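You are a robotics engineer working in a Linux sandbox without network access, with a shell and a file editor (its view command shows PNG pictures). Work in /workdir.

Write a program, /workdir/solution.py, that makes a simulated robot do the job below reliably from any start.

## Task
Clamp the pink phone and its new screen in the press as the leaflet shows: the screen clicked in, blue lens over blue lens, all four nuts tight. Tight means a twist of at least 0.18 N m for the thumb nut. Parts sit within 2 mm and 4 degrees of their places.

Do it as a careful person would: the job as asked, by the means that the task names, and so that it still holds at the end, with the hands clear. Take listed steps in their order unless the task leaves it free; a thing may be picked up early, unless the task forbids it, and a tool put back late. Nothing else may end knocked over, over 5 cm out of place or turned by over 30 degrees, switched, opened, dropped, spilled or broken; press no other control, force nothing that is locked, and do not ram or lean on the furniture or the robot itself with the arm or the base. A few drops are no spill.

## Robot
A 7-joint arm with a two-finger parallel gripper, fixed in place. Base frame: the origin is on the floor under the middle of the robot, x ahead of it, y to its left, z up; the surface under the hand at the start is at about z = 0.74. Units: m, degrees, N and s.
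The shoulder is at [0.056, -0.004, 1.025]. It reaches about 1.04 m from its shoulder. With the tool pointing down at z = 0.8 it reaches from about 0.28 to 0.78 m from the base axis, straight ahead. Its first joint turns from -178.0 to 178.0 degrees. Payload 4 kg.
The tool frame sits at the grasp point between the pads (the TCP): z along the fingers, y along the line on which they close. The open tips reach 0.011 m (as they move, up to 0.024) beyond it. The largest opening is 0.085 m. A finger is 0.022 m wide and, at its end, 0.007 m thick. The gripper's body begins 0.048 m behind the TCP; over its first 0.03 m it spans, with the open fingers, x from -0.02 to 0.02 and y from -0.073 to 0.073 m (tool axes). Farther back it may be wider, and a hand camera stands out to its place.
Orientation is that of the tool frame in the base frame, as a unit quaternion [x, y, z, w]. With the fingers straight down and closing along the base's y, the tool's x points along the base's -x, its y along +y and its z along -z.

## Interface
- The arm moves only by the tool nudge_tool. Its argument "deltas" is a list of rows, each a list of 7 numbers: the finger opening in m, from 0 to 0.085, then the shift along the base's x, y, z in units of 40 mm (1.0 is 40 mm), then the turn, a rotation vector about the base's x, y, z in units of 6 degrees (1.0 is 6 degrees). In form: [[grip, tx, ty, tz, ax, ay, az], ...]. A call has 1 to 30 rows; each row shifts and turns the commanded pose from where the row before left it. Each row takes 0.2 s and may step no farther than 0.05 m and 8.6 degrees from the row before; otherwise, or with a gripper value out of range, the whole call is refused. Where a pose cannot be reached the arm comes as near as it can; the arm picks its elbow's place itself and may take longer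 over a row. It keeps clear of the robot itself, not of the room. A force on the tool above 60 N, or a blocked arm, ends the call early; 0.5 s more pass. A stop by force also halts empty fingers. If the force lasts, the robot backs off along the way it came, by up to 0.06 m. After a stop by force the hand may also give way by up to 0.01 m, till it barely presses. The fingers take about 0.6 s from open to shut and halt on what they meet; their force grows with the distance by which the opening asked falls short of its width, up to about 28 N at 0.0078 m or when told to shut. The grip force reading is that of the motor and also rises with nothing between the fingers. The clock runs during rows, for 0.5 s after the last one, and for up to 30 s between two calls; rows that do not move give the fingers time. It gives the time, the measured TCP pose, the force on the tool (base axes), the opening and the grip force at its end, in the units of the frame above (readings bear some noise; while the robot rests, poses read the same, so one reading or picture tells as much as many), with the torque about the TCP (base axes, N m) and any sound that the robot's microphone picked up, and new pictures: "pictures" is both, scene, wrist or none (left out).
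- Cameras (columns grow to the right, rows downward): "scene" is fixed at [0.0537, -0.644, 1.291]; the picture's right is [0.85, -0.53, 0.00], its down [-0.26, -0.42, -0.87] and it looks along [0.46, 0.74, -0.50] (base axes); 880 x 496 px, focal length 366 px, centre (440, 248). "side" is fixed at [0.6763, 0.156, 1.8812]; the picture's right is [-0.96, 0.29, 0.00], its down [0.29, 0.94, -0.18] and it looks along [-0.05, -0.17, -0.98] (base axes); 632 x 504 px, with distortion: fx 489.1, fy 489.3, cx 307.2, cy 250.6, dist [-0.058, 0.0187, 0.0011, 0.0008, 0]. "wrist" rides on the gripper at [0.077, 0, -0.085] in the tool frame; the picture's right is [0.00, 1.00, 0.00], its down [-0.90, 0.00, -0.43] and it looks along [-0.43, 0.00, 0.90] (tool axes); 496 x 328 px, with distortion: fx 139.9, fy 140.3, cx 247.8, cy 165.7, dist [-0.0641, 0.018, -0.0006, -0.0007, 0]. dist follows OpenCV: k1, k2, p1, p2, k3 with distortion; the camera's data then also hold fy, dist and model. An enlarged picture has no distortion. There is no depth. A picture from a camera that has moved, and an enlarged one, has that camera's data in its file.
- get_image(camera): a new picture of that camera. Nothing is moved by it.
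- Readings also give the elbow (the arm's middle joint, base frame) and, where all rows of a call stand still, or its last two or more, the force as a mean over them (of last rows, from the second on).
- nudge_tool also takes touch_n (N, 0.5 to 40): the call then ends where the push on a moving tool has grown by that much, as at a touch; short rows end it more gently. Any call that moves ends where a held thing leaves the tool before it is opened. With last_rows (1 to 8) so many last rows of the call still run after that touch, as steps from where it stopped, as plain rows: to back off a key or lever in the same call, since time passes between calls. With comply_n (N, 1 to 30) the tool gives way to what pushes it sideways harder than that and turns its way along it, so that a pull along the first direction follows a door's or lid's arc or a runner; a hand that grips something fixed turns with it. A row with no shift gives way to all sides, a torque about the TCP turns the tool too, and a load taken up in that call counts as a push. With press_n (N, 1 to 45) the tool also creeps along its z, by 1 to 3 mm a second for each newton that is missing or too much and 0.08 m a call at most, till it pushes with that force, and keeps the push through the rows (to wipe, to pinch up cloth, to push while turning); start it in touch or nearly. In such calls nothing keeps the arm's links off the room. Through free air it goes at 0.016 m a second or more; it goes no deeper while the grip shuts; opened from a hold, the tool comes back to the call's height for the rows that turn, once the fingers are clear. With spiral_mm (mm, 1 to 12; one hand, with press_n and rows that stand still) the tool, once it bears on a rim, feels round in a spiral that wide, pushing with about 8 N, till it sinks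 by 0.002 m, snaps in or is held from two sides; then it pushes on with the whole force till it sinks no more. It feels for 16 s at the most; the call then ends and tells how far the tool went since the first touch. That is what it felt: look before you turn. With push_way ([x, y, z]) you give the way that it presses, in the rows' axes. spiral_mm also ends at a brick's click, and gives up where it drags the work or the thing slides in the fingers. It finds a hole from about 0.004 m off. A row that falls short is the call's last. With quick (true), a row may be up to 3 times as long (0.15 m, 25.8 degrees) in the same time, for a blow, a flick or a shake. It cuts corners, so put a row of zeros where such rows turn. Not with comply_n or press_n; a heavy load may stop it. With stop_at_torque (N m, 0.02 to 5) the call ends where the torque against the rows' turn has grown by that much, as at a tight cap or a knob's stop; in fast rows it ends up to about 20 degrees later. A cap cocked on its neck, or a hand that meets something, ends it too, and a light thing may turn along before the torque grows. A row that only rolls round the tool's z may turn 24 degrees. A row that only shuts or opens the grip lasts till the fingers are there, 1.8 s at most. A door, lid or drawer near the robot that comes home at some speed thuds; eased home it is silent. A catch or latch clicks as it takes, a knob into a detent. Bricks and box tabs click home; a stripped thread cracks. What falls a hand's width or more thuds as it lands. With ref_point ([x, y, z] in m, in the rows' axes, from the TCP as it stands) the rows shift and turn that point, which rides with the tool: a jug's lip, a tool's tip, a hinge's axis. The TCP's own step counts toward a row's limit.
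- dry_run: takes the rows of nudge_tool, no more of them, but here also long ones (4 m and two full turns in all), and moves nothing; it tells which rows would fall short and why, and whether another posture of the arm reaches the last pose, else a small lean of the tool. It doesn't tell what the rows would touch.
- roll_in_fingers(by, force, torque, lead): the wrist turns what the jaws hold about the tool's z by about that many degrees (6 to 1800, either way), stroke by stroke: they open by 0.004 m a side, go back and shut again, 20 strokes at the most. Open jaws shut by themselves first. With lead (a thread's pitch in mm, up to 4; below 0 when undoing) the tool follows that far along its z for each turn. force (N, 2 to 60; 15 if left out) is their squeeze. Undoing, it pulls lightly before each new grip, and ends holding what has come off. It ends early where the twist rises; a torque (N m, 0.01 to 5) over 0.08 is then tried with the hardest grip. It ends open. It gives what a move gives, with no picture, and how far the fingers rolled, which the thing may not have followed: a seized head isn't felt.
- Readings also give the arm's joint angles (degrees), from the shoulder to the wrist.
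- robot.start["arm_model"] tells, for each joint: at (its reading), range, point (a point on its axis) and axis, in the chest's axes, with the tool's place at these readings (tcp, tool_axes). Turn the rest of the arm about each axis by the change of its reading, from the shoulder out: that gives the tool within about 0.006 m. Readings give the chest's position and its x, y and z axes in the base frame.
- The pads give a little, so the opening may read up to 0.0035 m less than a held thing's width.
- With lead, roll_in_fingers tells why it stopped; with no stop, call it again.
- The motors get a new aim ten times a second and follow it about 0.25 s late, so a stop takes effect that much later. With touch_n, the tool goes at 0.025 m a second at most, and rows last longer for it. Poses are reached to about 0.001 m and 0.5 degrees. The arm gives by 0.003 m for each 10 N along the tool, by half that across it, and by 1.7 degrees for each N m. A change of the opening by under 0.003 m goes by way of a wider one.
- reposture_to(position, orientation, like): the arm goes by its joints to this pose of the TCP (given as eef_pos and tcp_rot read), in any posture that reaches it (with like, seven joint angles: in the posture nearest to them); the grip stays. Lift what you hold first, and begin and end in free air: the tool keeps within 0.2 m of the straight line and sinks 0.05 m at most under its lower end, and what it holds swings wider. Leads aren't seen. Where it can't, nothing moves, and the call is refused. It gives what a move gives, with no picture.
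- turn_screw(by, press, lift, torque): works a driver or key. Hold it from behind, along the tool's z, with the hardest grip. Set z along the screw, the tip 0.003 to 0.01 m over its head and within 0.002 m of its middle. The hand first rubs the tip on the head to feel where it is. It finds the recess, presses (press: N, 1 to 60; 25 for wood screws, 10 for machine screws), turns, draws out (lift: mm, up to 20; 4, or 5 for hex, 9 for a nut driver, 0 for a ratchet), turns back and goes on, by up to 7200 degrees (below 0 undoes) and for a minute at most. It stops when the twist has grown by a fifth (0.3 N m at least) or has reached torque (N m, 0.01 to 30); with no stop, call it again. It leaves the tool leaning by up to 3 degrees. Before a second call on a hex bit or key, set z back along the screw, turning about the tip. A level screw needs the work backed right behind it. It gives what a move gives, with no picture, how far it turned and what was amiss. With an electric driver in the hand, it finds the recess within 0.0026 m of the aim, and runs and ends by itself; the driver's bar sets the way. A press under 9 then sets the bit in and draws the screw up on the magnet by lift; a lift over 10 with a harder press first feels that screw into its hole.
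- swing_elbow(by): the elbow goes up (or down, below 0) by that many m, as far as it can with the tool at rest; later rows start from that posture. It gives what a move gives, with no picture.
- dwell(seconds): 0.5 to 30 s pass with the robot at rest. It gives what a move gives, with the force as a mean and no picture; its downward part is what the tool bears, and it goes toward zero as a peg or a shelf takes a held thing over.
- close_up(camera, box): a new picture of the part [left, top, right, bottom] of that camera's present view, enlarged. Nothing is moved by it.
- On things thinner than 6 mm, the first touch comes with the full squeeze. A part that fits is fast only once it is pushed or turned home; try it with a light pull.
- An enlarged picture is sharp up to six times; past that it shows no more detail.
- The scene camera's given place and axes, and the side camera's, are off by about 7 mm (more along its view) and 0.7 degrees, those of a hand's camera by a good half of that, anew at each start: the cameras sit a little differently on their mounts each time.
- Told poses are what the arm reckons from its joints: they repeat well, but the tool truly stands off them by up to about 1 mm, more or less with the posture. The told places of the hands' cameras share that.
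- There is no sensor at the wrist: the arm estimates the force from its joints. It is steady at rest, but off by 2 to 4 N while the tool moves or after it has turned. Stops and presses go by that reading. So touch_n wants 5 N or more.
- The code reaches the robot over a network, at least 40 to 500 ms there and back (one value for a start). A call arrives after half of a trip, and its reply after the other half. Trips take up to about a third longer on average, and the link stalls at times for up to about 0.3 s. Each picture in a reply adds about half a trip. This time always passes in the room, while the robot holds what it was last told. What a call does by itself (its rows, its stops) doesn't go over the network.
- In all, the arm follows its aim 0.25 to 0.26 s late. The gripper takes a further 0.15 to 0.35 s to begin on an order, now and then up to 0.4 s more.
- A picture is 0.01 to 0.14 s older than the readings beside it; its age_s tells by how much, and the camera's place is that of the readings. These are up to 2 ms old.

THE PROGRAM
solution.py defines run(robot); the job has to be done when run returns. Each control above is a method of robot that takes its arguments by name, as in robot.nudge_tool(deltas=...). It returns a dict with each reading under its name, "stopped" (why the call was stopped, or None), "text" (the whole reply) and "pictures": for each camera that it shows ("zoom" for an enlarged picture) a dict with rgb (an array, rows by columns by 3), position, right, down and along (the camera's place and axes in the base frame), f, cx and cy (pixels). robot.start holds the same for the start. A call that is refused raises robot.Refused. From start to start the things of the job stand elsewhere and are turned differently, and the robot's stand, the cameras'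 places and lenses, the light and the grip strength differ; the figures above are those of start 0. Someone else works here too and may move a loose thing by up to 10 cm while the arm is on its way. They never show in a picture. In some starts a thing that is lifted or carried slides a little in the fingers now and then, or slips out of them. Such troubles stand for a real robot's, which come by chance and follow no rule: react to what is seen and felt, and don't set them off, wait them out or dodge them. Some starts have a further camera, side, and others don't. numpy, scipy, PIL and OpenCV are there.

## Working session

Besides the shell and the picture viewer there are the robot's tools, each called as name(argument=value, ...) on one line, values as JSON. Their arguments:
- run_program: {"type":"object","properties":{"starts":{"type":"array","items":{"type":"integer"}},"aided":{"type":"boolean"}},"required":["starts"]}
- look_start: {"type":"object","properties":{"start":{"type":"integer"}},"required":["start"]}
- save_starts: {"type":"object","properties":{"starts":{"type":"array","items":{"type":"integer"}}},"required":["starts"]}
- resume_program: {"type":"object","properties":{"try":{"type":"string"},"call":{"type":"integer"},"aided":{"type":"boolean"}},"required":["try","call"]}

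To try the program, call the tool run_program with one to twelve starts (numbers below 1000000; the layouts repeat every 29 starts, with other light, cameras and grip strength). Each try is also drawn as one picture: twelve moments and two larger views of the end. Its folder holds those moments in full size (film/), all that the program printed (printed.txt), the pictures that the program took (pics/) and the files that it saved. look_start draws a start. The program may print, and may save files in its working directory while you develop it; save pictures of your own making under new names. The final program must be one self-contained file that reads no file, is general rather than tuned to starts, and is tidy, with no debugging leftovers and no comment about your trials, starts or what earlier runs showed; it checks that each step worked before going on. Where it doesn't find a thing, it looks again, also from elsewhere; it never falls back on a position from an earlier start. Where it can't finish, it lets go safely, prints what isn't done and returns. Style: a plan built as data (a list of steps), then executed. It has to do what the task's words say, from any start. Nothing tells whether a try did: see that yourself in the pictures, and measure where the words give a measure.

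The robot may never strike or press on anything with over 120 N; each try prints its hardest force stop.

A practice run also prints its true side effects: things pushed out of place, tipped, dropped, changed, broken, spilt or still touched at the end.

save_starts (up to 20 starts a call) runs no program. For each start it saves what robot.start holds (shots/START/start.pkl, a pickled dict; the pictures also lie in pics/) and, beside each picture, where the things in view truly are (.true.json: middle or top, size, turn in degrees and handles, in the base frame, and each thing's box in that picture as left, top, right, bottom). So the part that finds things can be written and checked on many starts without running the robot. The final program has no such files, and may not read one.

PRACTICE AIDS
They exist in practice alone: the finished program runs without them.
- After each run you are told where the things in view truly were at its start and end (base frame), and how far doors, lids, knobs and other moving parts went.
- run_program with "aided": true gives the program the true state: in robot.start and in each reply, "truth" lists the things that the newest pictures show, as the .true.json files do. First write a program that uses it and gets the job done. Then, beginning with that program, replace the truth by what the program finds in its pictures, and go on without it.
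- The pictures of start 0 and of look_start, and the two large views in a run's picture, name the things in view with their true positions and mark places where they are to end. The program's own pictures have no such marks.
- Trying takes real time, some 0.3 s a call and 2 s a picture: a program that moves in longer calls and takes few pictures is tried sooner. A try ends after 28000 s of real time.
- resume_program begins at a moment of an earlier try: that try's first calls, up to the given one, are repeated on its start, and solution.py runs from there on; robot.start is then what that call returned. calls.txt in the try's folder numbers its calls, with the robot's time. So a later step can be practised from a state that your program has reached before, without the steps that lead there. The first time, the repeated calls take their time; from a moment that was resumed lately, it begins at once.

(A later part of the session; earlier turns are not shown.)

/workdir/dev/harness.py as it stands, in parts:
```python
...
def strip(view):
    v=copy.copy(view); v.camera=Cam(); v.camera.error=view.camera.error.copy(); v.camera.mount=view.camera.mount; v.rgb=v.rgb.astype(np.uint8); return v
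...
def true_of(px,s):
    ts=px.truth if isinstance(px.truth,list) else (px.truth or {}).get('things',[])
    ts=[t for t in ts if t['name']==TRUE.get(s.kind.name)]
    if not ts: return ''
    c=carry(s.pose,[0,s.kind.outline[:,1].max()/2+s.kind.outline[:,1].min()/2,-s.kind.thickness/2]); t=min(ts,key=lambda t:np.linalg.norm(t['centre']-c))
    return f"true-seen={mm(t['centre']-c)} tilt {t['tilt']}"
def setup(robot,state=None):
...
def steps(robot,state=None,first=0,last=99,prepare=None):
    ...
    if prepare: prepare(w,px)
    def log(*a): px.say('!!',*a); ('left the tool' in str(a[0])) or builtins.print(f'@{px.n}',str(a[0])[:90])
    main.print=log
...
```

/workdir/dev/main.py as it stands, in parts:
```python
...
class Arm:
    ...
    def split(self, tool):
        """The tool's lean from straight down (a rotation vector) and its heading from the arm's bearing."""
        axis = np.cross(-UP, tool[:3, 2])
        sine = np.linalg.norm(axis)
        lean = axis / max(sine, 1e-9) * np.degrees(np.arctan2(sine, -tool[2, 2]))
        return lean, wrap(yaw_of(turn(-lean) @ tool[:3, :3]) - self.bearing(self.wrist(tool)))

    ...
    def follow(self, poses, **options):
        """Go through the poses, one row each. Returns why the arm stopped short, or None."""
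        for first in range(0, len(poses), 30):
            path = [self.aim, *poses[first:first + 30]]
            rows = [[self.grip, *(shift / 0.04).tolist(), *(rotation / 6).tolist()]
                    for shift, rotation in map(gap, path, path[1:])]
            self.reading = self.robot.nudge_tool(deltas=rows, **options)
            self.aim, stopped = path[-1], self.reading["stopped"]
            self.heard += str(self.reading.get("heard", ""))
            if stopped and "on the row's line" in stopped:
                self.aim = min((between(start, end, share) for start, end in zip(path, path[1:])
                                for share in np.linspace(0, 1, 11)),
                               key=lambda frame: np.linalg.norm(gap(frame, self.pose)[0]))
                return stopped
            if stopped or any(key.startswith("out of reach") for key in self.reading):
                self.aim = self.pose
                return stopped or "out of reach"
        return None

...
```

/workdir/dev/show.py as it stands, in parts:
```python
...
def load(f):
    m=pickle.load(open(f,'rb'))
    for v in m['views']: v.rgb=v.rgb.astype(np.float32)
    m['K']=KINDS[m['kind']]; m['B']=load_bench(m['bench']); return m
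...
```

```bash
cd /workdir; cat > dev/t_drop.py <<'EOF'
import re,glob,sys,pickle
from harness import *
for f in sorted(sum((glob.glob(f'/workdir/runs/{r}*/trace.txt') for r in sys.argv[1:]),[])):
    L=open(f).read().split('\n'); d0=f.rsplit('/',1)[0]
    for i,l in enumerate(L):
        if not l.startswith('   DROP') and not (l.startswith('!!') and 'left the tool' in l and not any('DROP' in x for x in L[i-4:i])): continue
        m=re.match(r'   DROP (.*) \[(.*)\]',l)
        if not m: print(d0[-7:],'NATURAL',l[:40]); continue
        name,p=m[1],np.array(eval(m[2]))
        st=next((re.match(r'   (stock\d+)',x)[1] for x in L[i:] if x.startswith('   stock')),None)
        if not st: continue
        j=next(k for k in range(i,len(L)) if L[k].startswith('   '+st))
        seen=[x for x in L[j+1:j+15] if x.startswith('     <'+name)]
        seen=min(seen,key=lambda x:np.linalg.norm(np.array(x.split('[')[1].split(']')[0].split(),float)[:2]/1e3-p[:2]),default='  none')
        rest=[]
        for x in L[j:]:
            if x.startswith('== ') or x.startswith('   DROP'): break
            if x.startswith('!!'): rest.append(re.sub(r'the (end stop|silicone bed|phone|screen|pressing pad|pressure plate|cross bar|thumb nut)','X',x.split(': ',1)[1])[:24])
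        print(d0[-7:],name[-5:],st[5:],seen.strip()[len(name)+1:].replace('true-seen=','e'),'|',';'.join(rest[1:] if rest and 'stopped short' in rest[0] else rest))
EOF
cd dev; python3 t_drop.py 025 | sed -E 's/ +/ /g' | cut -c1-210
```

```text
start29 stop 1 [ 523.5 -449.8 764.1] yaw -74.4 tilt 0.0 q 0.99*1.00> e[-1.2 -0.1 -0.1] tilt 0 | 
start29 stop 2 [ 521.5 -447.2 763.8] yaw -83.1 tilt 0.0 q 1.00*1.00> e[-1.4 0.4 0.2] tilt 0 | 
start29 e bed 3 [604.4 49.1 757.5] yaw 127.6 tilt 0.0 q 0.54*1.00> e[-6.4 -0.1 31.5] tilt 35 | X is not where it was se
start29 e bed 5 [642.3 -14.4 775.4] yaw 92.7 tilt 13.8 q 0.97*1.00> e[-0.1 0.7 -2.5] tilt 11 | 
start29 g pad 6 [633.8 -49.5 782.3] yaw 90.0 tilt 4.8 q 0.97*1.00> e[-0.1 0.7 -0.8] tilt 5 | 
start29 b nut 7 [594.7 6.7 811.1] yaw 5.0 tilt 3.5 q 0.82*1.00> e[-1.3 -0.5 1.9] tilt 0 | 
start29 b nut 8 [593.7 -65.4 812.9] yaw 21.9 tilt 0.7 q 0.96*1.00> e[-0.6 -0.7 0.1] tilt 0 | 
start29 b nut 9 [792.2 82.5 755.1] yaw 24.1 tilt 0.0 q 0.77*1.00> e[-6.2 0.5 5.9] tilt 133 | the spot for X is not as
start30 stop 2 | no end stop is to be see
start30 e bed 4 [545.7 393. 786.2] yaw 90.1 tilt 0.2 q 0.91*1.00> e[ 5.3 0. -29.2] tilt 0 | 
start30 phone 5 [637.5 168.5 770.5] yaw -91.8 tilt 9.2 q 0.82*1.00> e[ 1.9 1.6 -2.5] tilt 0 | 
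start30 creen 6 [720.5 390.7 782.7] yaw -90.5 tilt 0.4 q 0.70*0.92> e[ 6.5 1.3 -29.5] tilt 0 | 
start30 creen 7 [727.3 389.8 752.9] yaw -90.2 tilt 0.0 q 0.90*1.00> e[-0.3 1.2 0.4] tilt 0 | X is not in the fingers
start30 g pad 9 [640.4 170.3 779.9] yaw 90.1 tilt 7.5 q 0.96*1.00> e[ 0.1 -0.3 -3.5] tilt 0 | 
start30 plate 10 [625.3 -68.7 842.7] yaw 90.2 tilt 0.5 q 0.65*1.00> e[ 3.7 3.7 -83.7] tilt 0 | X is not in the fingers;the arm stopped short (s;X is not in the fingers
start30 NATURAL !! lay on the plate: the arm stopped sho
start30 s bar 14 [745.7 -65.1 761.1] yaw 91.7 tilt 0.0 q 0.85*1.00> e[ 0.3 1.1 -0.1] tilt 0 | 
start30 s bar 15 [744.7 -67. 761. ] yaw 90.8 tilt 0.0 q 0.77*1.00> e[0.3 1. 0. ] tilt 0 | 
start30 b nut 16 [348.9 102.9 754.6] yaw 20.8 tilt 0.0 q 1.00*1.00> e[ 1.1 1.1 -0.6] tilt 0 | 
start30 b nut 17 [548.4 159.4 755. ] yaw 24.4 tilt 0.0 q 1.00*1.00> e[ 0.6 0.6 -1. ] tilt 0 | 
start30 b nut 18 [513.1 249.5 756. ] yaw 15.0 tilt 0.1 q 1.00*1.00> e[-0.1 0.5 -2. ] tilt 0 | X is not where it was se;X does not sit in its pl
start30 b nut 21 [686.9 205.7 813.2] yaw 23.8 tilt 1.3 q 1.00*1.00> e[ 0.1 0.4 -0.2] tilt 0 | 
start31 stop 1 [604.2 312.3 764.3] yaw -21.6 tilt 0.0 q 0.96*1.00> e[-0.8 0.2 2.7] tilt 171 | 
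start31 stop 2 [596.5 305.6 763.8] yaw -23.4 tilt 0.0 q 0.98*1.00> e[0.7 1. 2.2] tilt 173 | the spot for X is not as
start31 phone 4 [639.5 170.9 769.7] yaw -89.6 tilt 1.8 q 0.87*1.00> e[ 0.6 -0.8 -1.7] tilt 0 | 
start31 creen 5 [655.7 424.2 753.5] yaw -90.2 tilt 0.0 q 1.00*1.00> e[-0.7 -1.2 -0.3] tilt 0 | 
start31 s bar 6 [640. 134.8 794.3] yaw 0.3 tilt 1.4 q 0.96*0.99> e[-0. -0.9 -0.3] tilt 0 | 
start31 b nut 7 [506.7 130.4 754.4] yaw 17.0 tilt 0.0 q 1.00*1.00> e[-0.7 -0.4 -0.4] tilt 0 | 
start31 b nut 8 [546.6 158.4 754.5] yaw -1.2 tilt 0.0 q 0.99*1.00> e[ 0.4 -0.4 -0.5] tilt 0 | 
start31 b nut 9 [687.4 206.9 812.5] yaw 17.9 tilt 0.3 q 0.99*1.00> e[-0.4 -0.9 0.5] tilt 0 | 
start32 stop 1 [ 643.5 -100.8 786.2] yaw -7.3 tilt 13.3 q 0.99*1.00> e[ 0. -0.5 1. ] tilt 15 | 
start32 stop 2 [607.3 337.9 764.1] yaw -128.5 tilt 0.0 q 1.00*1.00> e[ 0.2 0.5 -0.1] tilt 0 | 
start32 stop 3 [632.6 109.3 765.9] yaw 179.5 tilt 0.0 q 0.77*1.00> e[-1.5 -5.3 5.1] tilt 33 | 
start32 e bed 4 [542.2 191.9 756.6] yaw 88.8 tilt 0.0 q 1.00*1.00> e[-0.2 0.1 0.4] tilt 0 | 
start32 creen 5 [638.2 -29.6 779. ] yaw -90.1 tilt 4.8 q 0.77*1.00> e[ 1.9 -0.3 -8.8] tilt 0 | 
start32 g pad 6 [643.5 -36.2 788.3] yaw 89.9 tilt 0.3 q 0.59*1.00> e[ -3.5 6.2 -11.8] tilt 0 | 
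start33 stop 1 [651.7 97.9 764.6] yaw 179.7 tilt 0.0 q 0.99*1.00> e[-0.7 -0.9 1.4] tilt 173 | 
start33 stop 2 [650.5 93.7 763.6] yaw -177.5 tilt 0.0 q 0.99*1.00> e[0.2 0.3 0.4] tilt 180 | 
start33 NATURAL !! set the first end stop: the arm stopp
start33 stop 4 [461.2 484.2 763.6] yaw -46.6 tilt 0.0 q 0.49*1.00> e[3.7 0. 9.4] tilt 31 | X is not in the fingers;X is not where it was se;no end stop is to be see;X is not in the fingers;X is not in the finge
start34 stop 1 [831.4 439.3 780.9] yaw -129.3 tilt 3.2 q 0.63*1.00> e[ 26.5 2.7 -17. ] tilt 0 | X cannot be reached;X is not where it was se;X is not where it was se;X cannot be reached;X cannot be reached
start35 stop 1 [694.3 535.8 796.8] yaw 45.5 tilt 4.6 q 0.93*1.00> e[ 34.3 17. -32.9] tilt 0 | X is not where it was se;X has slid too far in th
start35 stop 4 [517. 138.9 763.8] yaw 30.2 tilt 0.1 q 0.98*1.00> e[-0.5 -1. 0.2] tilt 0 | X has slid too far in th;X does not lie in the fi
start36 stop 1 [ 774.9 -195.7 764.3] yaw -92.0 tilt 0.0 q 0.93*1.00> e[ 0.1 -2.1 -0.3] tilt 0 | 
start36 stop 2 [ 660.9 -230.8 764.4] yaw -99.4 tilt 0.0 q 0.99*1.00> e[ 0.2 -1.1 -0.4] tilt 0 | 
start36 stop 3 [659.2 496.3 764.5] yaw 116.3 tilt 0.0 q 0.65*1.00> e[-3.9 -5.2 7.5] tilt 13 | 
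start36 stop 4 [499.6 414.7 764.6] yaw 133.2 tilt 0.0 q 0.74*1.00> e[ 2.5 -5.9 16.4] tilt 0 | X cannot be reached;X cannot be reached;X cannot be reached;X cannot be reached
start37 stop 1 [440.7 264.2 763.2] yaw 42.8 tilt 0.0 q 1.00*1.00> e[ 1.1 -0.4 0.8] tilt 0 | 
start37 stop 2 [641.5 312.6 763.5] yaw 15.0 tilt 0.0 q 0.98*1.00> e[ 1.3 -0.4 4.5] tilt 180 | 
start38 stop 1 [747.6 396.5 764.4] yaw -92.8 tilt 0.0 q 1.00*1.00> e[-0.6 1.8 -0.4] tilt 0 | the spot for X is not as;no end stop is to be see
start38 stop 4 [504.2 465.5 764.2] yaw -140.6 tilt 0.0 q 1.00*1.00> e[-0.6 0.9 -0.2] tilt 0 | 
start38 e bed 5 [486. 318.8 757. ] yaw 88.9 tilt 0.0 q 1.00*1.00> e[-0. 1.2 -0. ] tilt 0 | 
start38 e bed 6 [640. 73.2 770. ] yaw 90.4 tilt 13.8 q 0.99*1.00> e[ -0.7 -3.1 -10.1] tilt 0 | 
start38 phone 7 [638.9 69.1 782.7] yaw -92.4 tilt 22.4 q 0.87*1.00> e[ 1.6 1. -6. ] tilt 15 | 
start38 phone 8 [640.2 69.3 768.9] yaw -90.7 tilt 0.2 q 0.90*1.00> e[-0.2 1.7 -0.9] tilt 0 | 
start38 creen 9 [659. 316.3 753.9] yaw -91.2 tilt 0.0 q 0.80*1.00> e[-1. 0.7 -0.6] tilt 0 | 
start38 g pad 10 [ 525.5 -215.9 758. ] yaw 97.3 tilt 0.0 q 0.99*1.00> e[ 0.5 0.9 -0.5] tilt 0 | 
start38 s bar 11 [ 680.4 -195.7 761.5] yaw 97.4 tilt 0.0 q 0.69*1.00> e[-0.4 1.7 -0.5] tilt 0 | 
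start38 b nut 12 [439.7 130.7 754.6] yaw 1.6 tilt 0.0 q 1.00*1.00> e[-0.7 0.3 -0.6] tilt 0 | 
start38 b nut 13 [439.8 131.4 754.9] yaw 1.2 tilt 0.0 q 1.00*1.00> e[ 0.2 0.6 -0.9] tilt 0 | 
start38 b nut 14 [592.8 105.7 814.2] yaw 26.4 tilt 0.3 q 0.97*1.00> e[ 0.2 0.3 -1.2] tilt 0 | 
start38 b nut 15 [527.8 190.6 754.6] yaw -1.5 tilt 0.0 q 1.00*1.00> e[-0.8 0.4 -0.6] tilt 0 | 
start38 b nut 16 [593.1 33.5 813.8] yaw 0.5 tilt 6.7 q 0.79*1.00> e[-0. -0.3 -0.9] tilt 0 | 
start38 b nut 17 [729.4 200.8 753.6] yaw 19.6 tilt 0.0 q 1.00*1.00> e[-1.4 1.2 0.4] tilt 0 | 
start38 b nut 18 [686.8 105.4 814.1] yaw 19.5 tilt 6.2 q 0.99*1.00> e[-0.5 0.7 -1.2] tilt 0 | 
start39 creen 1 [636.1 178.8 778.2] yaw -94.8 tilt 12.9 q 0.69*1.00> e[ 2.9 -8.5 -9. ] tilt 0 | 
start39 g pad 2 [548.4 -69.2 757.9] yaw 89.3 tilt 0.0 q 0.96*1.00> e[ 0.6 -0.8 -0.4] tilt 0 | 
start39 g pad 3 [635. 170.5 783.6] yaw 94.5 tilt 5.6 q 0.96*1.00> e[-1.6 -0.5 0.8] tilt 2 | 
start39 s bar 4 [640.6 200.3 801.4] yaw 0.2 tilt 2.3 q 0.61*1.00> e[ 0.4 -4.5 -3.5] tilt 90 | X is not in the fingers;X is not where it was se;X is not in the fingers;X is not where it was se;X is not where it 
start40 stop 1 [580.6 281.2 775. ] yaw -85.3 tilt 0.0 q 0.80*1.00> e[5.4 1.2 0. ] tilt 23 | 
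start40 phone 3 [635.3 119.7 766.7] yaw -89.7 tilt 10.3 q 0.82*1.00> e[3. 0.1 1.3] tilt 0 | 
start40 plate 4 [630.8 -85.6 843.4] yaw 113.3 tilt 0.1 q 0.38*1.00> e[ -3.8 -8.4 -84.4] tilt 0 | X is not where it was se
start40 s bar 6 [639.1 155.5 793.5] yaw 0.8 tilt 5.9 q 0.93*1.00> e[-0.1 0. 0.5] tilt 0 | 
start40 b nut 8 [535.7 163. 753.6] yaw -0.1 tilt 0.0 q 0.96*1.00> e[0.3 0. 0.4] tilt 180 | 
start40 b nut 9 [686.6 156.3 812. ] yaw 1.8 tilt 2.8 q 0.99*1.00> e[ 0.7 -0.4 1. ] tilt 0 | 
```

```bash
cd /workdir; cat > dev/ctx.sh <<'EOF'
#!/bin/sh
# ctx.sh run pattern before after [nth]
awk -v p="$2" -v b="$3" -v a="$4" -v n="${5:-1}" '{L[NR]=$0} $0~p{c++; if(c==n) h=NR} END{for(i=h-b;i<=h+a;i++) if(L[i]!="") print L[i]}' /workdir/runs/$1/trace.txt | sed -E 's/ j=\[[^]]*\]//; s/nudge delta=/n/; s/ +/ /g; s/pressure plate/plate/g' | cut -c1-170
EOF
chmod +x dev/ctx.sh; for s in 30 31 38; do dev/ctx.sh 025_start$s "spot for" 9 3; echo; done
```

```text
52 n4 t=105.2 p=[0.8027,-0.1019,0.7912] F=[0.3,-0.9,0.0] w=0.0762 
 < pick True
 > put_aside .
53 n2 t=106.2 p=[0.8023,-0.1026,0.8202] F=[-0.3,0.3,-0.2] w=0.0762 
54 n6 t=108.0 p=[0.6648,-0.2204,0.8202] F=[0.7,-0.5,-0.9] w=0.0762 
55 n2 t=108.9 p=[0.6651,-0.2201,0.7862] F=[0.6,-1.1,-0.3] w=0.0762 
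56 n1 t=109.7 p=[0.6651,-0.2201,0.7862] F=[0.7,-1.0,-0.7] w=0.0762 
57 n16 touch=6 t=112.6 p=[0.6658,-0.2201,0.7697] F=[0.4,0.2,1.0] w=0.0762 row 12: TOUCH 
58 n7 touch=6 t=114.0 p=[0.666,-0.2203,0.7697] F=[-0.6,0.2,0.4] w=0.0762 row 4: TOUCH 
!! set the first end stop: the spot for the end stop is not as it was seen
 > recover
59 n1 t=114.8 p=[0.6655,-0.2191,0.7696] F=[-1.0,0.5,0.6] w=0.0762 
 > put_aside

168 n4 t=325.4 p=[0.5882,0.3136,0.7997] F=[0.6,3.0,-3.8] w=0.02 
 < pick True
 > put_aside .
169 n1 t=326.5 p=[0.5879,0.313,0.82] F=[-0.9,1.2,-2.0] w=0.02 
170 n6 t=328.6 p=[0.4942,0.2805,0.8194] F=[-0.2,2.0,-1.5] w=0.02 
171 n2 t=329.9 p=[0.4947,0.2801,0.7951] F=[0.6,0.2,-2.4] w=0.02 
172 n1 t=331.0 p=[0.4947,0.2801,0.7954] F=[1.7,1.1,-3.1] w=0.02 
173 n15 touch=6 t=334.9 p=[0.4952,0.2806,0.7694] F=[0.1,-0.1,1.7] w=0.02 row 15: TOUCH 
174 n2 touch=6 t=336.2 p=[0.4948,0.2807,0.7689] F=[-0.2,0.6,5.8] w=0.02 
!! set the second end stop: the spot for the end stop is not as it was seen
 > recover
175 n1 t=337.3 p=[0.4948,0.2806,0.7689] F=[0.0,0.5,5.8] w=0.02 
 > put_aside

112 n4 t=199.5 p=[0.7429,0.3977,0.791] F=[3.0,-0.9,-0.9] w=0.076 
 < pick True
 > put_aside .
113 n2 t=200.6 p=[0.7428,0.3976,0.8208] F=[3.0,0.7,-2.0] w=0.076 
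114 n8 t=202.9 p=[0.5007,0.47,0.82] F=[2.2,-1.4,-1.4] w=0.076 
115 n2 t=204.0 p=[0.501,0.47,0.7862] F=[1.2,0.1,-1.4] w=0.076 
116 n1 t=204.8 p=[0.5008,0.4698,0.7859] F=[1.3,-1.1,-2.1] w=0.076 
117 n15 touch=6 t=208.4 p=[0.5012,0.4705,0.761] F=[-0.5,1.9,1.8] w=0.076 row 14: TOUCH 
118 n3 touch=6 t=209.7 p=[0.5015,0.4709,0.7608] F=[-1.4,-1.2,6.1] w=0.076 
!! set the second end stop: the spot for the end stop is not as it was seen
 > recover
119 n1 t=210.6 p=[0.5015,0.471,0.7609] F=[0.5,-2.0,5.6] w=0.076 
 > put_aside
```

```bash
cd /workdir; dev/ctx.sh 025_start37 "== 5 click" 0 62 | grep -vE "^[0-9]+ (close|n1 )"
```

```text
== 5 click in the screen
238 n2 t=382.3 p=[0.6397,0.1708,0.8191] F=[-1.5,-0.5,-0.2] w=0.0735 
 m039 remeasure phone fit=0.96 all=0.97 looks=1.00 d=[-0.9 -0.1 0.2] r=[-0. -0. 0.1] true-seen=[ 0.9 -1. 0.7] tilt 0
 > pick <screen [715.1 403.4 752.6] yaw -83.4 tilt 0.3 q 1.00*1.00> <grip h0 l-30 t0 a0.0>
242 n2 t=385.1 p=[0.6392,0.1709,0.854] F=[-0.7,0.3,0.4] w=0.0709 
243 n27 t=391.1 p=[0.7158,0.3938,0.8547] F=[-1.3,-0.6,1.1] w=0.0709 
244 n4 t=392.5 p=[0.7164,0.3941,0.7934] F=[-1.4,0.0,2.6] w=0.0709 
 > locate <screen [715.1 403.4 752.6] yaw -83.4 tilt 0.3 q 1.00*1.00>
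 m040 remeasure screen fit=1.00 all=1.00 looks=1.00 d=[0.8 0.1 0.2] r=[-0.1 0.5 0.2] true-seen=[0.7 0.3 0.5] tilt 0
 < locate [[715.3 402.7 752.8] -83.2]
248 n6 touch=10 t=396.0 p=[0.7161,0.3928,0.7654] F=[0.5,1.0,1.0] w=0.0709 
250 n3 t=398.9 p=[0.7162,0.3926,0.7656] F=[-0.1,0.1,1.9] w=0.056 
251 n4 t=400.2 p=[0.7159,0.3926,0.7947] F=[-0.2,-1.1,-1.9] w=0.056 
 < pick True
 > put_aside .
252 n2 t=401.2 p=[0.7165,0.3925,0.8194] F=[-0.5,-1.2,-2.2] w=0.056 
253 n30 t=408.0 p=[0.5474,0.3922,0.8111] F=[0.9,-1.6,-3.3] w=0.0564 
254 n2 t=409.1 p=[0.5381,0.3926,0.8188] F=[1.2,-2.7,-2.8] w=0.0564 
255 n2 t=410.1 p=[0.5385,0.393,0.7901] F=[0.9,-1.7,-1.7] w=0.0564 
257 n15 touch=6 t=414.1 p=[0.5393,0.3937,0.7724] F=[1.1,4.2,7.7] w=0.056 row 13: TOUCH 
258 n6 touch=6 t=415.4 p=[0.5392,0.3934,0.7723] F=[-0.2,-0.4,0.7] w=0.056 row 4: TOUCH 
 > let_go
259 n3 t=417.0 p=[0.5388,0.3929,0.7722] F=[-0.3,0.0,0.2] w=0.0673 
260 n4 t=418.3 p=[0.5388,0.3931,0.8077] F=[-1.2,0.1,-0.2] w=0.0673 
 > pick <screen [540.1 382.9 752.7] yaw 96.7 tilt 0.0 q 1.00*1.00> <grip h0 l0.0 t0.0 a0.0>
262 n10 t=422.2 p=[0.5398,0.3831,0.8193] F=[0.6,1.2,-1.2] w=0.0705 
263 n2 t=423.2 p=[0.5401,0.382,0.795] F=[1.1,1.6,-1.1] w=0.0705 
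 > locate <screen [540.1 382.9 752.7] yaw 96.7 tilt 0.0 q 1.00*1.00>
 m041 remeasure screen fit=0.38 all=0.83 looks=1.00 d=[-0.5 2. -3.2] r=[ 0. 0.2 -1.6] true-seen=[ 1.9 -0.2 2.8] tilt 10
266 n3 t=425.4 p=[0.5403,0.3829,0.8353] F=[0.3,0.8,0.7] w=0.0705 
267 n4 t=426.8 p=[0.4871,0.4172,0.8346] F=[0.2,0.4,-0.3] w=0.0705 
270 n4 t=429.1 p=[0.4853,0.3394,0.8356] F=[0.1,0.7,-0.8] w=0.0705 
273 n4 t=431.3 p=[0.5622,0.3235,0.8348] F=[0.6,0.0,-0.6] w=0.0705 
276 n4 t=433.6 p=[0.54,0.3823,0.8348] F=[0.0,1.4,0.0] w=0.0705 
 m042 study 4 views cpu 7 <screen [539.5 382.2 751.4] yaw 95.2 tilt 10.4 q 0.97*1.00> true-seen=[ 0.7 -0.2 0.8] tilt 10
 < locate [[539.5 382.2 751.4] 95.2]
 < pick False
 > pick <screen [539.5 382.2 751.4] yaw 95.2 tilt 10.4 q 1.00*1.00> <grip h0 l0.0 t0.0 a0.0>
278 n5 t=443.3 p=[0.5417,0.3824,0.8193] F=[0.5,0.4,1.0] w=0.0705 
279 n2 t=444.3 p=[0.542,0.3825,0.7932] F=[0.0,0.5,1.5] w=0.0705 
 > locate <screen [539.5 382.2 751.4] yaw 95.2 tilt 10.4 q 1.00*1.00>
 m043 remeasure screen fit=1.00 all=1.00 looks=1.00 d=[ 0.1 -0.1 -0.4] r=[-0.1 0.1 -0.1] true-seen=[ 0.7 -0.3 1.2] tilt 10
```

```bash
cd /workdir; cat dev/show.py | head -30; cd dev; python3 show.py /tmp/a.png 0.9 2 ../runs/025_start37/m042.pkl; cd ..; dev/ctx.sh 025_start37 "not in the fingers" 8 1 1;  dev/ctx.sh 025_start37 "not in the fingers" 9 0 3
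```

```text
"""show.py OUT SCALE NCOLS file.pkl[:x0,y0,x1,y1] ... : fitted outlines over the pictures"""
import sys,pickle
from harness import *
from PIL import Image
def load(f):
    m=pickle.load(open(f,'rb'))
    for v in m['views']: v.rgb=v.rgb.astype(np.float32)
    m['K']=KINDS[m['kind']]; m['B']=load_bench(m['bench']); return m
def draw(v,items,sc,box=None,gain=1.0):
    h,w=v.rgb.shape[:2]; x0,y0,x1,y1=box or (0,0,w,h)
    im=cv2.resize(np.clip(v.rgb[y0:y1,x0:x1]*gain,0,255).astype(np.uint8),None,fx=sc,fy=sc,interpolation=cv2.INTER_CUBIC)
    for pts,col in items:
        for p in (v.project(pts)-(x0,y0)+0.5)*sc-0.5: cv2.circle(im,tuple(int(c) for c in np.rint(p*4)),4,col,-1,cv2.LINE_AA,2)
    return im
def sheet(ims,nc,out):
    H=max(i.shape[0] for i in ims); W=max(i.shape[1] for i in ims); M=np.zeros((H*((len(ims)-1)//nc+1),W*nc,3),np.uint8)
    for i,im in enumerate(ims): M[i//nc*H:i//nc*H+im.shape[0],i%nc*W:i%nc*W+im.shape[1]]=im
    Image.fromarray(M).save(out)
if __name__=='__main__':
    out,sc,nc=sys.argv[1],float(sys.argv[2]),int(sys.argv[3]); ims=[]
    for a in sys.argv[4:]:
        f,_,b=a.partition(':'); m=load(f); K=m['K']; v=m['views'][0]
        ims.append(draw(v,[(carry(m['pose'],K.points[K.role!='foot']),(0,255,0))],sc,tuple(map(int,b.split(','))) if b else None,min(2.5,max(1,100/v.rgb.mean()))))
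    sheet(ims,nc,out)
 m043 remeasure screen fit=1.00 all=1.00 looks=1.00 d=[ 0.1 -0.1 -0.4] r=[-0.1 0.1 -0.1] true-seen=[ 0.7 -0.3 1.2] tilt 10
 < locate [[539.5 382.4 751.1] 95.1]
282 n1 t=446.1 p=[0.5424,0.3835,0.7886] F=[-0.3,0.0,0.7] w=0.0705 
283 n6 touch=10 t=447.9 p=[0.5448,0.3832,0.7706] F=[2.7,1.1,6.1] w=0.0724 
284 n1 touch=10 t=448.6 p=[0.5448,0.3831,0.7705] F=[2.0,0.5,3.2] w=0.0724 
285 n1 t=449.4 p=[0.5452,0.383,0.77] F=[3.4,-1.0,6.7] w=0.0728 
286 n1 t=450.9 p=[0.5417,0.3828,0.7656] F=[1.3,-0.5,3.9] w=0.0728 
287 n3 t=452.6 p=[0.5462,0.3836,0.7706] F=[5.0,-0.3,10.8] w=0.0496 
!! click in the screen: the screen is not in the fingers
 > recover
371 n4 t=576.0 p=[0.5441,0.3849,0.8324] F=[1.0,-0.7,-0.2] w=0.0699 
 m048 study 4 views cpu 8 <screen [541.6 383.1 751.5] yaw 94.7 tilt 10.5 q 0.99*1.00> true-seen=[ 0.6 -1.1 0.7] tilt 10
 < locate [[541.6 383.1 751.5] 94.7]
372 n3 t=584.7 p=[0.5446,0.3839,0.7889] F=[0.0,-1.0,-0.9] w=0.0699 
373 n6 touch=10 t=586.5 p=[0.5467,0.3841,0.7707] F=[1.9,-1.0,8.7] w=0.0716 
374 n1 touch=10 t=587.3 p=[0.5466,0.3841,0.7707] F=[1.4,-1.5,8.0] w=0.0716 
375 n1 t=588.1 p=[0.5471,0.3845,0.7701] F=[2.8,0.7,6.5] w=0.0724 
376 n1 t=589.5 p=[0.5439,0.3833,0.7666] F=[0.9,-0.4,4.3] w=0.072 
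377 n3 t=591.2 p=[0.548,0.3837,0.7709] F=[5.6,-0.5,9.5] w=0.0492 
!! click in the screen: the screen is not in the fingers
```

View /tmp/a.png

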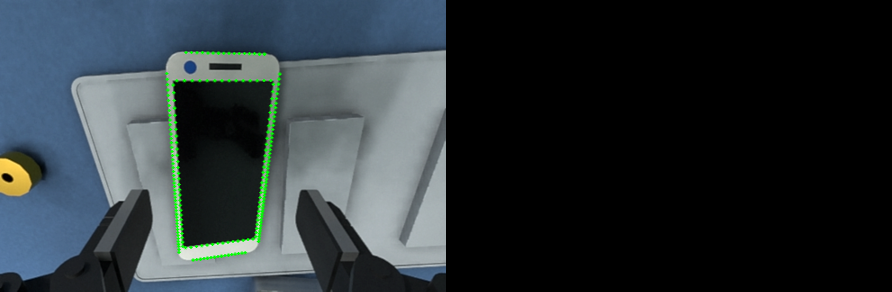

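```bash
cd /workdir/dev; cat > t_board.py <<'EOF'
import sys,glob,pickle
from harness import *
for r in sys.argv[1:]:
    last={}
    for f in sorted(glob.glob(f'/workdir/runs/{r}/m*.pkl')):
        d=pickle.load(open(f,'rb'))
        for t in d['truth'] or []:
            if 'board' in t['name'] or 'leaflet' in t['name']:
                k=(tuple(np.round(t['centre'],3)),t['yaw'])
                if t['name'] not in last: last[t['name']]=k; print(r,t['name'],t['size']) if len(sys.argv)==2 else 0
                elif np.abs(np.subtract(k[0],last[t['name']][0])).max()>0.0025: print(r,f[-8:],d['call'],d['kind'],t['name'],last[t['name']],k); last[t['name']]=k
EOF
python3 t_board.py 025_start37 | sed 's/np.float64//g'; cd ..; dev/ctx.sh 025_start37 "== 3 lay" 0 30 | grep -vE "^[0-9]+ (close|n1 )" | head -12; grep -E "^(25[2-8]) " runs/025_start37/trace.txt | cut -c1-150
```

```text
025_start37 screen press leaflet [0.42, 0.193, 0.265]
025_start37 phone parts board [0.16, 0.27, 0.011]
025_start37 press parts board [0.16, 0.27, 0.011]
025_start37 m041.pkl 265 screen phone parts board (((0.628), (0.392), (0.745)), -83.0) (((0.602), (0.373), (0.745)), -80.0)
025_start37 m051.pkl 442 phone phone parts board (((0.602), (0.373), (0.745)), -80.0) (((0.606), (0.373), (0.745)), -80.0)
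== 3 lay in the bed
 > pick <silicone bed [539.4 383.1 754.6] yaw 96.7 tilt 0.0 q 0.83*1.00> <grip h0 l0.0 t0.0 a0.0>
184 n6 t=309.0 p=[0.5399,0.3824,0.819] F=[0.5,0.3,-1.3] w=0.0732 
 > locate <silicone bed [539.4 383.1 754.6] yaw 96.7 tilt 0.0 q 0.83*1.00>
 m023 remeasure silicone bed fit=1.00 all=1.00 looks=1.00 d=[-0.5 -0.6 1.5] r=[0. 0.1 0. ] true-seen=[ 1. -0.6 0.9] tilt 0
 < locate [[540. 382.7 756.1] 96.7]
189 n7 touch=10 t=313.5 p=[0.5398,0.3831,0.7698] F=[-0.2,-1.2,-0.5] w=0.0732 
191 n3 t=315.8 p=[0.54,0.3831,0.7702] F=[0.0,-0.4,0.7] w=0.0593 
192 n4 t=317.2 p=[0.5402,0.3824,0.7999] F=[-0.3,-1.1,-2.0] w=0.0593 
 < pick True
193 n3 t=318.4 p=[0.5392,0.3828,0.8536] F=[-1.3,-0.5,-1.5] w=0.0593 
194 n7 t=320.5 p=[0.639,0.1715,0.8538] F=[-1.4,-0.5,-0.7] w=0.0593 
252 nudge delta=2 t=401.2 p=[0.7165,0.3925,0.8194] F=[-0.5,-1.2,-2.2] w=0.056 j=[20,74,1,26,-31,75,-96]  
253 nudge delta=30 t=408.0 p=[0.5474,0.3922,0.8111] F=[0.9,-1.6,-3.3] w=0.0564 j=[48,74,0,27,20,98,39]  
254 nudge delta=2 t=409.1 p=[0.5381,0.3926,0.8188] F=[1.2,-2.7,-2.8] w=0.0564 j=[50,74,0,25,21,102,47]  
255 nudge delta=2 t=410.1 p=[0.5385,0.393,0.7901] F=[0.9,-1.7,-1.7] w=0.0564 j=[50,76,0,26,21,99,46]  
256 nudge delta=1 t=410.9 p=[0.5385,0.393,0.7902] F=[0.7,-2.2,-1.8] w=0.0564 j=[50,76,0,26,21,99,46]  
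257 nudge delta=15 touch=6 t=414.1 p=[0.5393,0.3937,0.7724] F=[1.1,4.2,7.7] w=0.056 j=[50,78,0,25,21,98,46] row 13: TOUCH 
258 nudge delta=6 touch=6 t=415.4 p=[0.5392,0.3934,0.7723] F=[-0.2,-0.4,0.7] w=0.056 j=[50,78,0,25,21,98,46] row 4: TOUCH 
```

```bash
cd /workdir; f() { grep -vE "^[0-9]+ " runs/025_start$1/trace.txt | sed -E 's/ +/ /g; s/pressure plate/plate/g; s/true-seen=/e/' ; }; f 32 | sed -n '/== 7/,$p' | grep -vE "thumb nut|> recover|> let_go" | head -24 | cut -c1-130; echo; f 34 | sed -n '/DROP/,$p' | grep -E "stop|stock" | head -26 | cut -c1-140
```

```text
== 7 lay on the plate
!! lay on the plate: the plate cannot be reached
 stock7 cpu 20 missing []
 <cross bar [ 669. -286.1 758.8] yaw 88.1 tilt 0.2 q 0.64*1.00> e[-1. 1.1 2.2] tilt 0
 <cross bar [ 716.1 -287.9 760.3] yaw 87.8 tilt 0.0 q 0.64*1.00> e[-0.1 0.9 0.7] tilt 0
 <plate [ 708.8 -299.5 747. ] yaw 88.3 tilt 0.1 q 0.59*0.83> e[-106.8 16.5 12. ] tilt 0
!! lay on the plate: the plate cannot be reached
 stock8 cpu 1 missing []
 <plate [ 707.2 -299.3 746.3] yaw 87.3 tilt 0.1 q 0.99*0.96> e[-105.2 16.3 12.7] tilt 0
 <cross bar [ 668.3 -285.5 758.9] yaw 88.1 tilt 0.3 q 0.78*1.00> e[-0.4 0.5 2.1] tilt 0
 <cross bar [ 716. -287.4 760.2] yaw 88.1 tilt 0.1 q 0.61*1.00> e[-0. 0.4 0.8] tilt 0
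 > pick <plate [ 707.2 -299.3 746.3] yaw 87.3 tilt 0.1 q 0.99*0.96> <grip h0 l0 t0 a0.0>
 > locate <plate [ 707.2 -299.3 746.3] yaw 87.3 tilt 0.1 q 0.99*0.96>
 m063 remeasure plate fit=0.50 all=0.58 looks=1.00 d=[ 0.2 0.5 -0.9] r=[-0. -0.1 0.5] e[-104.7 16. 13.6] tilt 0
 m064 study 4 views cpu 3 <plate [ 707.6 -301.9 739.6] yaw 87.7 tilt 0.3 q 0.87*1.00> e[-105.6 18.9 19.4] tilt 0
 < locate [[ 707.6 -301.9 739.6] 87.7]
!! lay on the plate: the fingers met something on their way to the plate
 stock9 cpu 11 missing []
 <cross bar [ 716.4 -287.5 759.6] yaw 87.8 tilt 0.1 q 0.82*1.00> e[-0.4 0.4 1.4] tilt 0
 <cross bar [ 668.8 -285.5 758.9] yaw 87.9 tilt 0.3 q 0.76*1.00> e[-0.9 0.5 2.1] tilt 0
 <plate [ 707.6 -301.9 739.6] yaw 87.7 tilt 0.3 q 0.70*0.70> e[-105.6 18.9 19.4] tilt 0
!! lay on the plate: the plate cannot be reached
 stock10 cpu 1 missing []
 <cross bar [ 716.1 -287.3 759.1] yaw 87.8 tilt 0.2 q 0.81*1.00> e[-0.1 0.3 1.9] tilt 0

 DROP end stop [0.6398, 0.0418, 0.8548]
!! set the first end stop: the arm stopped short (stopped in row 1: the held thing left the tool)
 stock1 cpu 20 missing []
 <end stop [858.1 443.5 762.9] yaw -127.2 tilt 0.1 q 0.95*1.00> e[-0.7 -2.3 1.1] tilt 0
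 <end stop [831.4 439.3 780.9] yaw -129.3 tilt 3.2 q 0.63*1.00> e[ 26.5 2.7 -17. ] tilt 0
!! set the first end stop: the end stop cannot be reached
 stock2 cpu 17 missing []
 <end stop [857.4 442.9 763. ] yaw -127.5 tilt 0.1 q 1.00*1.00> e[-0. -1.6 1. ] tilt 0
 <end stop [832. 431.2 797.6] yaw -130.2 tilt 9.9 q 0.84*1.00> e[ 25.4 12.3 -34.7] tilt 0
 > pick <end stop [832. 431.2 797.6] yaw -130.2 tilt 9.9 q 0.84*1.00> <grip h180 l39 t0 a0.0>
 > locate <end stop [832. 431.2 797.6] yaw -130.2 tilt 9.9 q 0.84*1.00>
 m002 remeasure end stop fit=0.40 all=0.44 looks=0.60 d=[-15.7 6.4 0. ] r=[-0. -0. 1.3] e[ 10.3 4.3 -33.5] tilt 0
 m003 study 4 views cpu 6 <end stop [852.1 440.2 776.9] yaw -128.3 tilt 9.6 q 0.29*1.00> e[ 5.3 3. -13.8] tilt 0
!! set the first end stop: the end stop is not where it was seen
 stock3 cpu 29 missing []
 <end stop [858.1 443.8 762.9] yaw -127.2 tilt 0.1 q 0.95*1.00> e[-0.7 -2.5 1.1] tilt 0
 <end stop [819.6 431.3 796.9] yaw -131.9 tilt 9.9 q 0.66*0.82> e[ 38. 12.3 -33.9] tilt 0
 > pick <end stop [819.6 431.3 796.9] yaw -131.9 tilt 9.9 q 0.66*0.82> <grip h180 l36 t0 a0.0>
 > locate <end stop [819.6 431.3 796.9] yaw -131.9 tilt 9.9 q 0.66*0.82>
 m004 remeasure end stop fit=0.09 all=0.12 looks=0.78 d=[-16.5 15.2 -0.1] r=[ 0. -0. 3.7] e[ 15.4 9.6 -33.7] tilt 0
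 m005 study 4 views cpu 6 <end stop [841.4 431.8 781.6] yaw -130.2 tilt 19.0 q 0.19*0.55> e[ 14.9 13. -20.2] tilt 0
!! set the first end stop: the end stop is not where it was seen
 stock4 cpu 26 missing []
 <end stop [858. 443.3 762.7] yaw -127.5 tilt 0.2 q 0.97*1.00> e[-0.6 -2.1 1.3] tilt 0
 <end stop [837.6 423.9 773.6] yaw -125.8 tilt 7.7 q 0.45*0.91> e[21.2 16.4 -8.8] tilt 0
!! set the first end stop: the end stop cannot be reached
```

```bash
cd /workdir; f() { grep -vE "^[0-9]+ " runs/025_start$1/trace.txt | sed -E 's/ +/ /g; s/pressure plate/plate/g; s/true-seen=/e/; s/end stop/S/g; s/remeasure/rm/' ; }; f 35 | sed -n '/DROP/,$p' | grep -E "S|stock|put_as" | grep -v "locate" | head -50 | cut -c1-135
```

```text
 DROP S [0.6394, -0.0088, 0.8543]
!! set the first S: the arm stopped short (stopped in row 1: the held thing left the tool)
 stock1 cpu 21 missing []
 <S [728.6 553.3 764.8] yaw 47.8 tilt 0.1 q 0.89*1.00> e[-0.4 -1. -0.8] tilt 0
 <S [694.3 535.8 796.8] yaw 45.5 tilt 4.6 q 0.93*1.00> e[ 34.3 17. -32.9] tilt 0
 > pick <S [694.3 535.8 796.8] yaw 45.5 tilt 4.6 q 0.93*1.00> <grip h0 l27 t0 a0.0>
 m002 rm S fit=0.27 all=0.43 looks=0.05 d=[-5.2 -9.5 0.4] r=[0. 0. 1.3] e[ 31.3 27.4 -33.7] tilt 0
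 m003 study 4 views cpu 5 <S [714.7 539.8 771.1] yaw 46.1 tilt 12.0 q 0.34*0.63> e[15.7 12.8 -8.2] tilt 0
!! set the first S: the S is not where it was seen
 stock2 cpu 18 missing []
 <S [728.3 553.3 764.9] yaw 47.3 tilt 0.1 q 1.00*1.00> e[-0.2 -1.1 -0.9] tilt 0
 <S [718.2 530.3 797.9] yaw 48.2 tilt 7.0 q 0.86*1.00> e[ 11.3 22.8 -34.3] tilt 0
 > pick <S [718.2 530.3 797.9] yaw 48.2 tilt 7.0 q 0.86*1.00> <grip h0 l33 t0 a0.0>
 m004 rm S fit=0.45 all=0.57 looks=0.92 d=[17.5 7.3 -0.1] r=[-0. -0. -0.7] e[ 5.1 4.9 -32.4] tilt 0
 m005 study 4 views cpu 6 <S [726.6 551.3 772.9] yaw 47.2 tilt 4.0 q 0.50*1.00> e[ 2.4 0.8 -9.3] tilt 0
 > pick <S [726.6 551.3 772.9] yaw 47.2 tilt 4.0 q 0.86*1.00> <grip h0 l30 t0 a0.0>
 m006 rm S fit=0.49 all=0.62 looks=1.00 d=[ 1.3 0. -3. ] r=[-0. 0. -0.4] e[ 1.7 -0.2 -6.2] tilt 0
 m007 study 4 views cpu 4 <S [727.6 552.7 764.6] yaw 47.2 tilt 0.5 q 0.95*1.00> e[ 0.5 -0.5 -0.5] tilt 0
 > pick <S [727.6 552.7 764.6] yaw 47.2 tilt 0.5 q 0.86*1.00> <grip h0 l27 t0 a0.0>
 m008 rm S fit=0.98 all=0.98 looks=0.00 d=[-0.1 0.1 -0.3] r=[0. 0. 0.1] e[ 0.6 -0.4 -0.2] tilt 0
 m009 study 4 views cpu 4 <S [726.7 552.2 759.6] yaw 47.2 tilt 5.1 q 0.90*1.00> e[ 0.3 -0.1 4.8] tilt 0
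 > pick <S [726.7 552.2 759.6] yaw 47.2 tilt 5.1 q 0.86*1.00> <grip h0 l24 t0 a0.0>
 m010 rm S fit=0.77 all=0.92 looks=0.90 d=[-0.6 -0.1 1.1] r=[ 0. -0. -0.1] e[0.8 0.5 3.7] tilt 0
 m011 study 4 views cpu 3 <S [727.4 552.8 764.1] yaw 47.2 tilt 1.0 q 0.93*1.00> e[ 0.5 -0.5 -0. ] tilt 0
 > pick <S [727.4 552.8 764.1] yaw 47.2 tilt 1.0 q 0.86*1.00> <grip h0 l27 t0 a0.0>
 m012 rm S fit=0.96 all=0.97 looks=1.00 d=[-0.2 -0.1 -0.1] r=[ 0. -0.1 -0. ] e[ 0.6 -0.3 0.1] tilt 0
 > put_aside .
 > pick <S [505. 185. 764.4] yaw 47.2 tilt 0.0 q 1.00*1.00> <grip h0 l0.0 t0.0 a0.0>
 m013 rm S fit=0.99 all=0.99 looks=1.00 d=[ 0.8 -0.3 -0.3] r=[ 0. -0. 0.4] e[ 0.4 -0.1 -0.1] tilt 0
 m014 look_in_hand S fit=0.97 all=0.98 looks=1.00 d=[-0.5 0.2 0.9] r=[-0. 0.2 -0.2] e[ 0.2 0.1 -0.4] tilt 0
 m015 look_in_hand S fit=0.96 all=0.97 looks=1.00 d=[-0.3 0.2 1.2] r=[-0. 0.1 -0.2] e[-0.1 0.1 -0.7] tilt 0
 m017 look_in_hand S fit=0.36 all=0.51 looks=0.77 d=[-2.3 -0.2 -0.6] r=[ 0. -1. -0.1] e[ 1.1 -0.2 1.5] tilt 10
 m018 look_in_hand S fit=0.99 all=1.00 looks=0.95 d=[-2.9 0.1 1.4] r=[-0. -9. 0.1] e[ 0.2 -0.4 -0.7] tilt 10
!! set the first S: the S has slid too far in the fingers
 > put_aside
 stock3 cpu 9 missing []
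 <S [459.2 -10.4 763.7] yaw -0.3 tilt 0.1 q 0.99*1.00> e[-0.3 -0.5 0.3] tilt 0
 <S [728.3 553.3 764.9] yaw 47.3 tilt 0.1 q 0.70*0.70> e[ -74.2 -537.1 18.1] tilt 90
 > pick <S [459.2 -10.4 763.7] yaw -0.3 tilt 0.1 q 0.99*1.00> <grip h0 l0.0 t0.0 a0.0>
 m019 rm S fit=0.98 all=0.99 looks=1.00 d=[-0.5 -0.1 -0.3] r=[-0. 0.1 -0. ] e[ 0.3 -0.5 0.7] tilt 0
 m020 look_in_hand S fit=0.96 all=0.97 looks=1.00 d=[-0.1 -0.8 0.7] r=[-0. 0.3 -0.2] e[0.6 0. 0.3] tilt 0
 m021 look_in_hand S fit=0.96 all=0.97 looks=1.00 d=[ 0.1 -0.8 0.9] r=[-0. 0.3 -0.2] e[0.5 0. 0.2] tilt 0
 DROP S [0.64, -0.0106, 0.8016]
!! set the first S: the arm stopped short (stopped in row 1: the held thing left the tool)
 > put_aside
 > put_aside
 > put_aside
 stock4 cpu 8 missing []
 <S [517. 138.9 763.8] yaw 30.2 tilt 0.1 q 0.98*1.00> e[-0.5 -1. 0.2] tilt 0
 <S [728.3 553.3 764.9] yaw 47.3 tilt 0.1 q 0.70*0.70> e[-210.2 -414.1 -0.9] tilt 0
```

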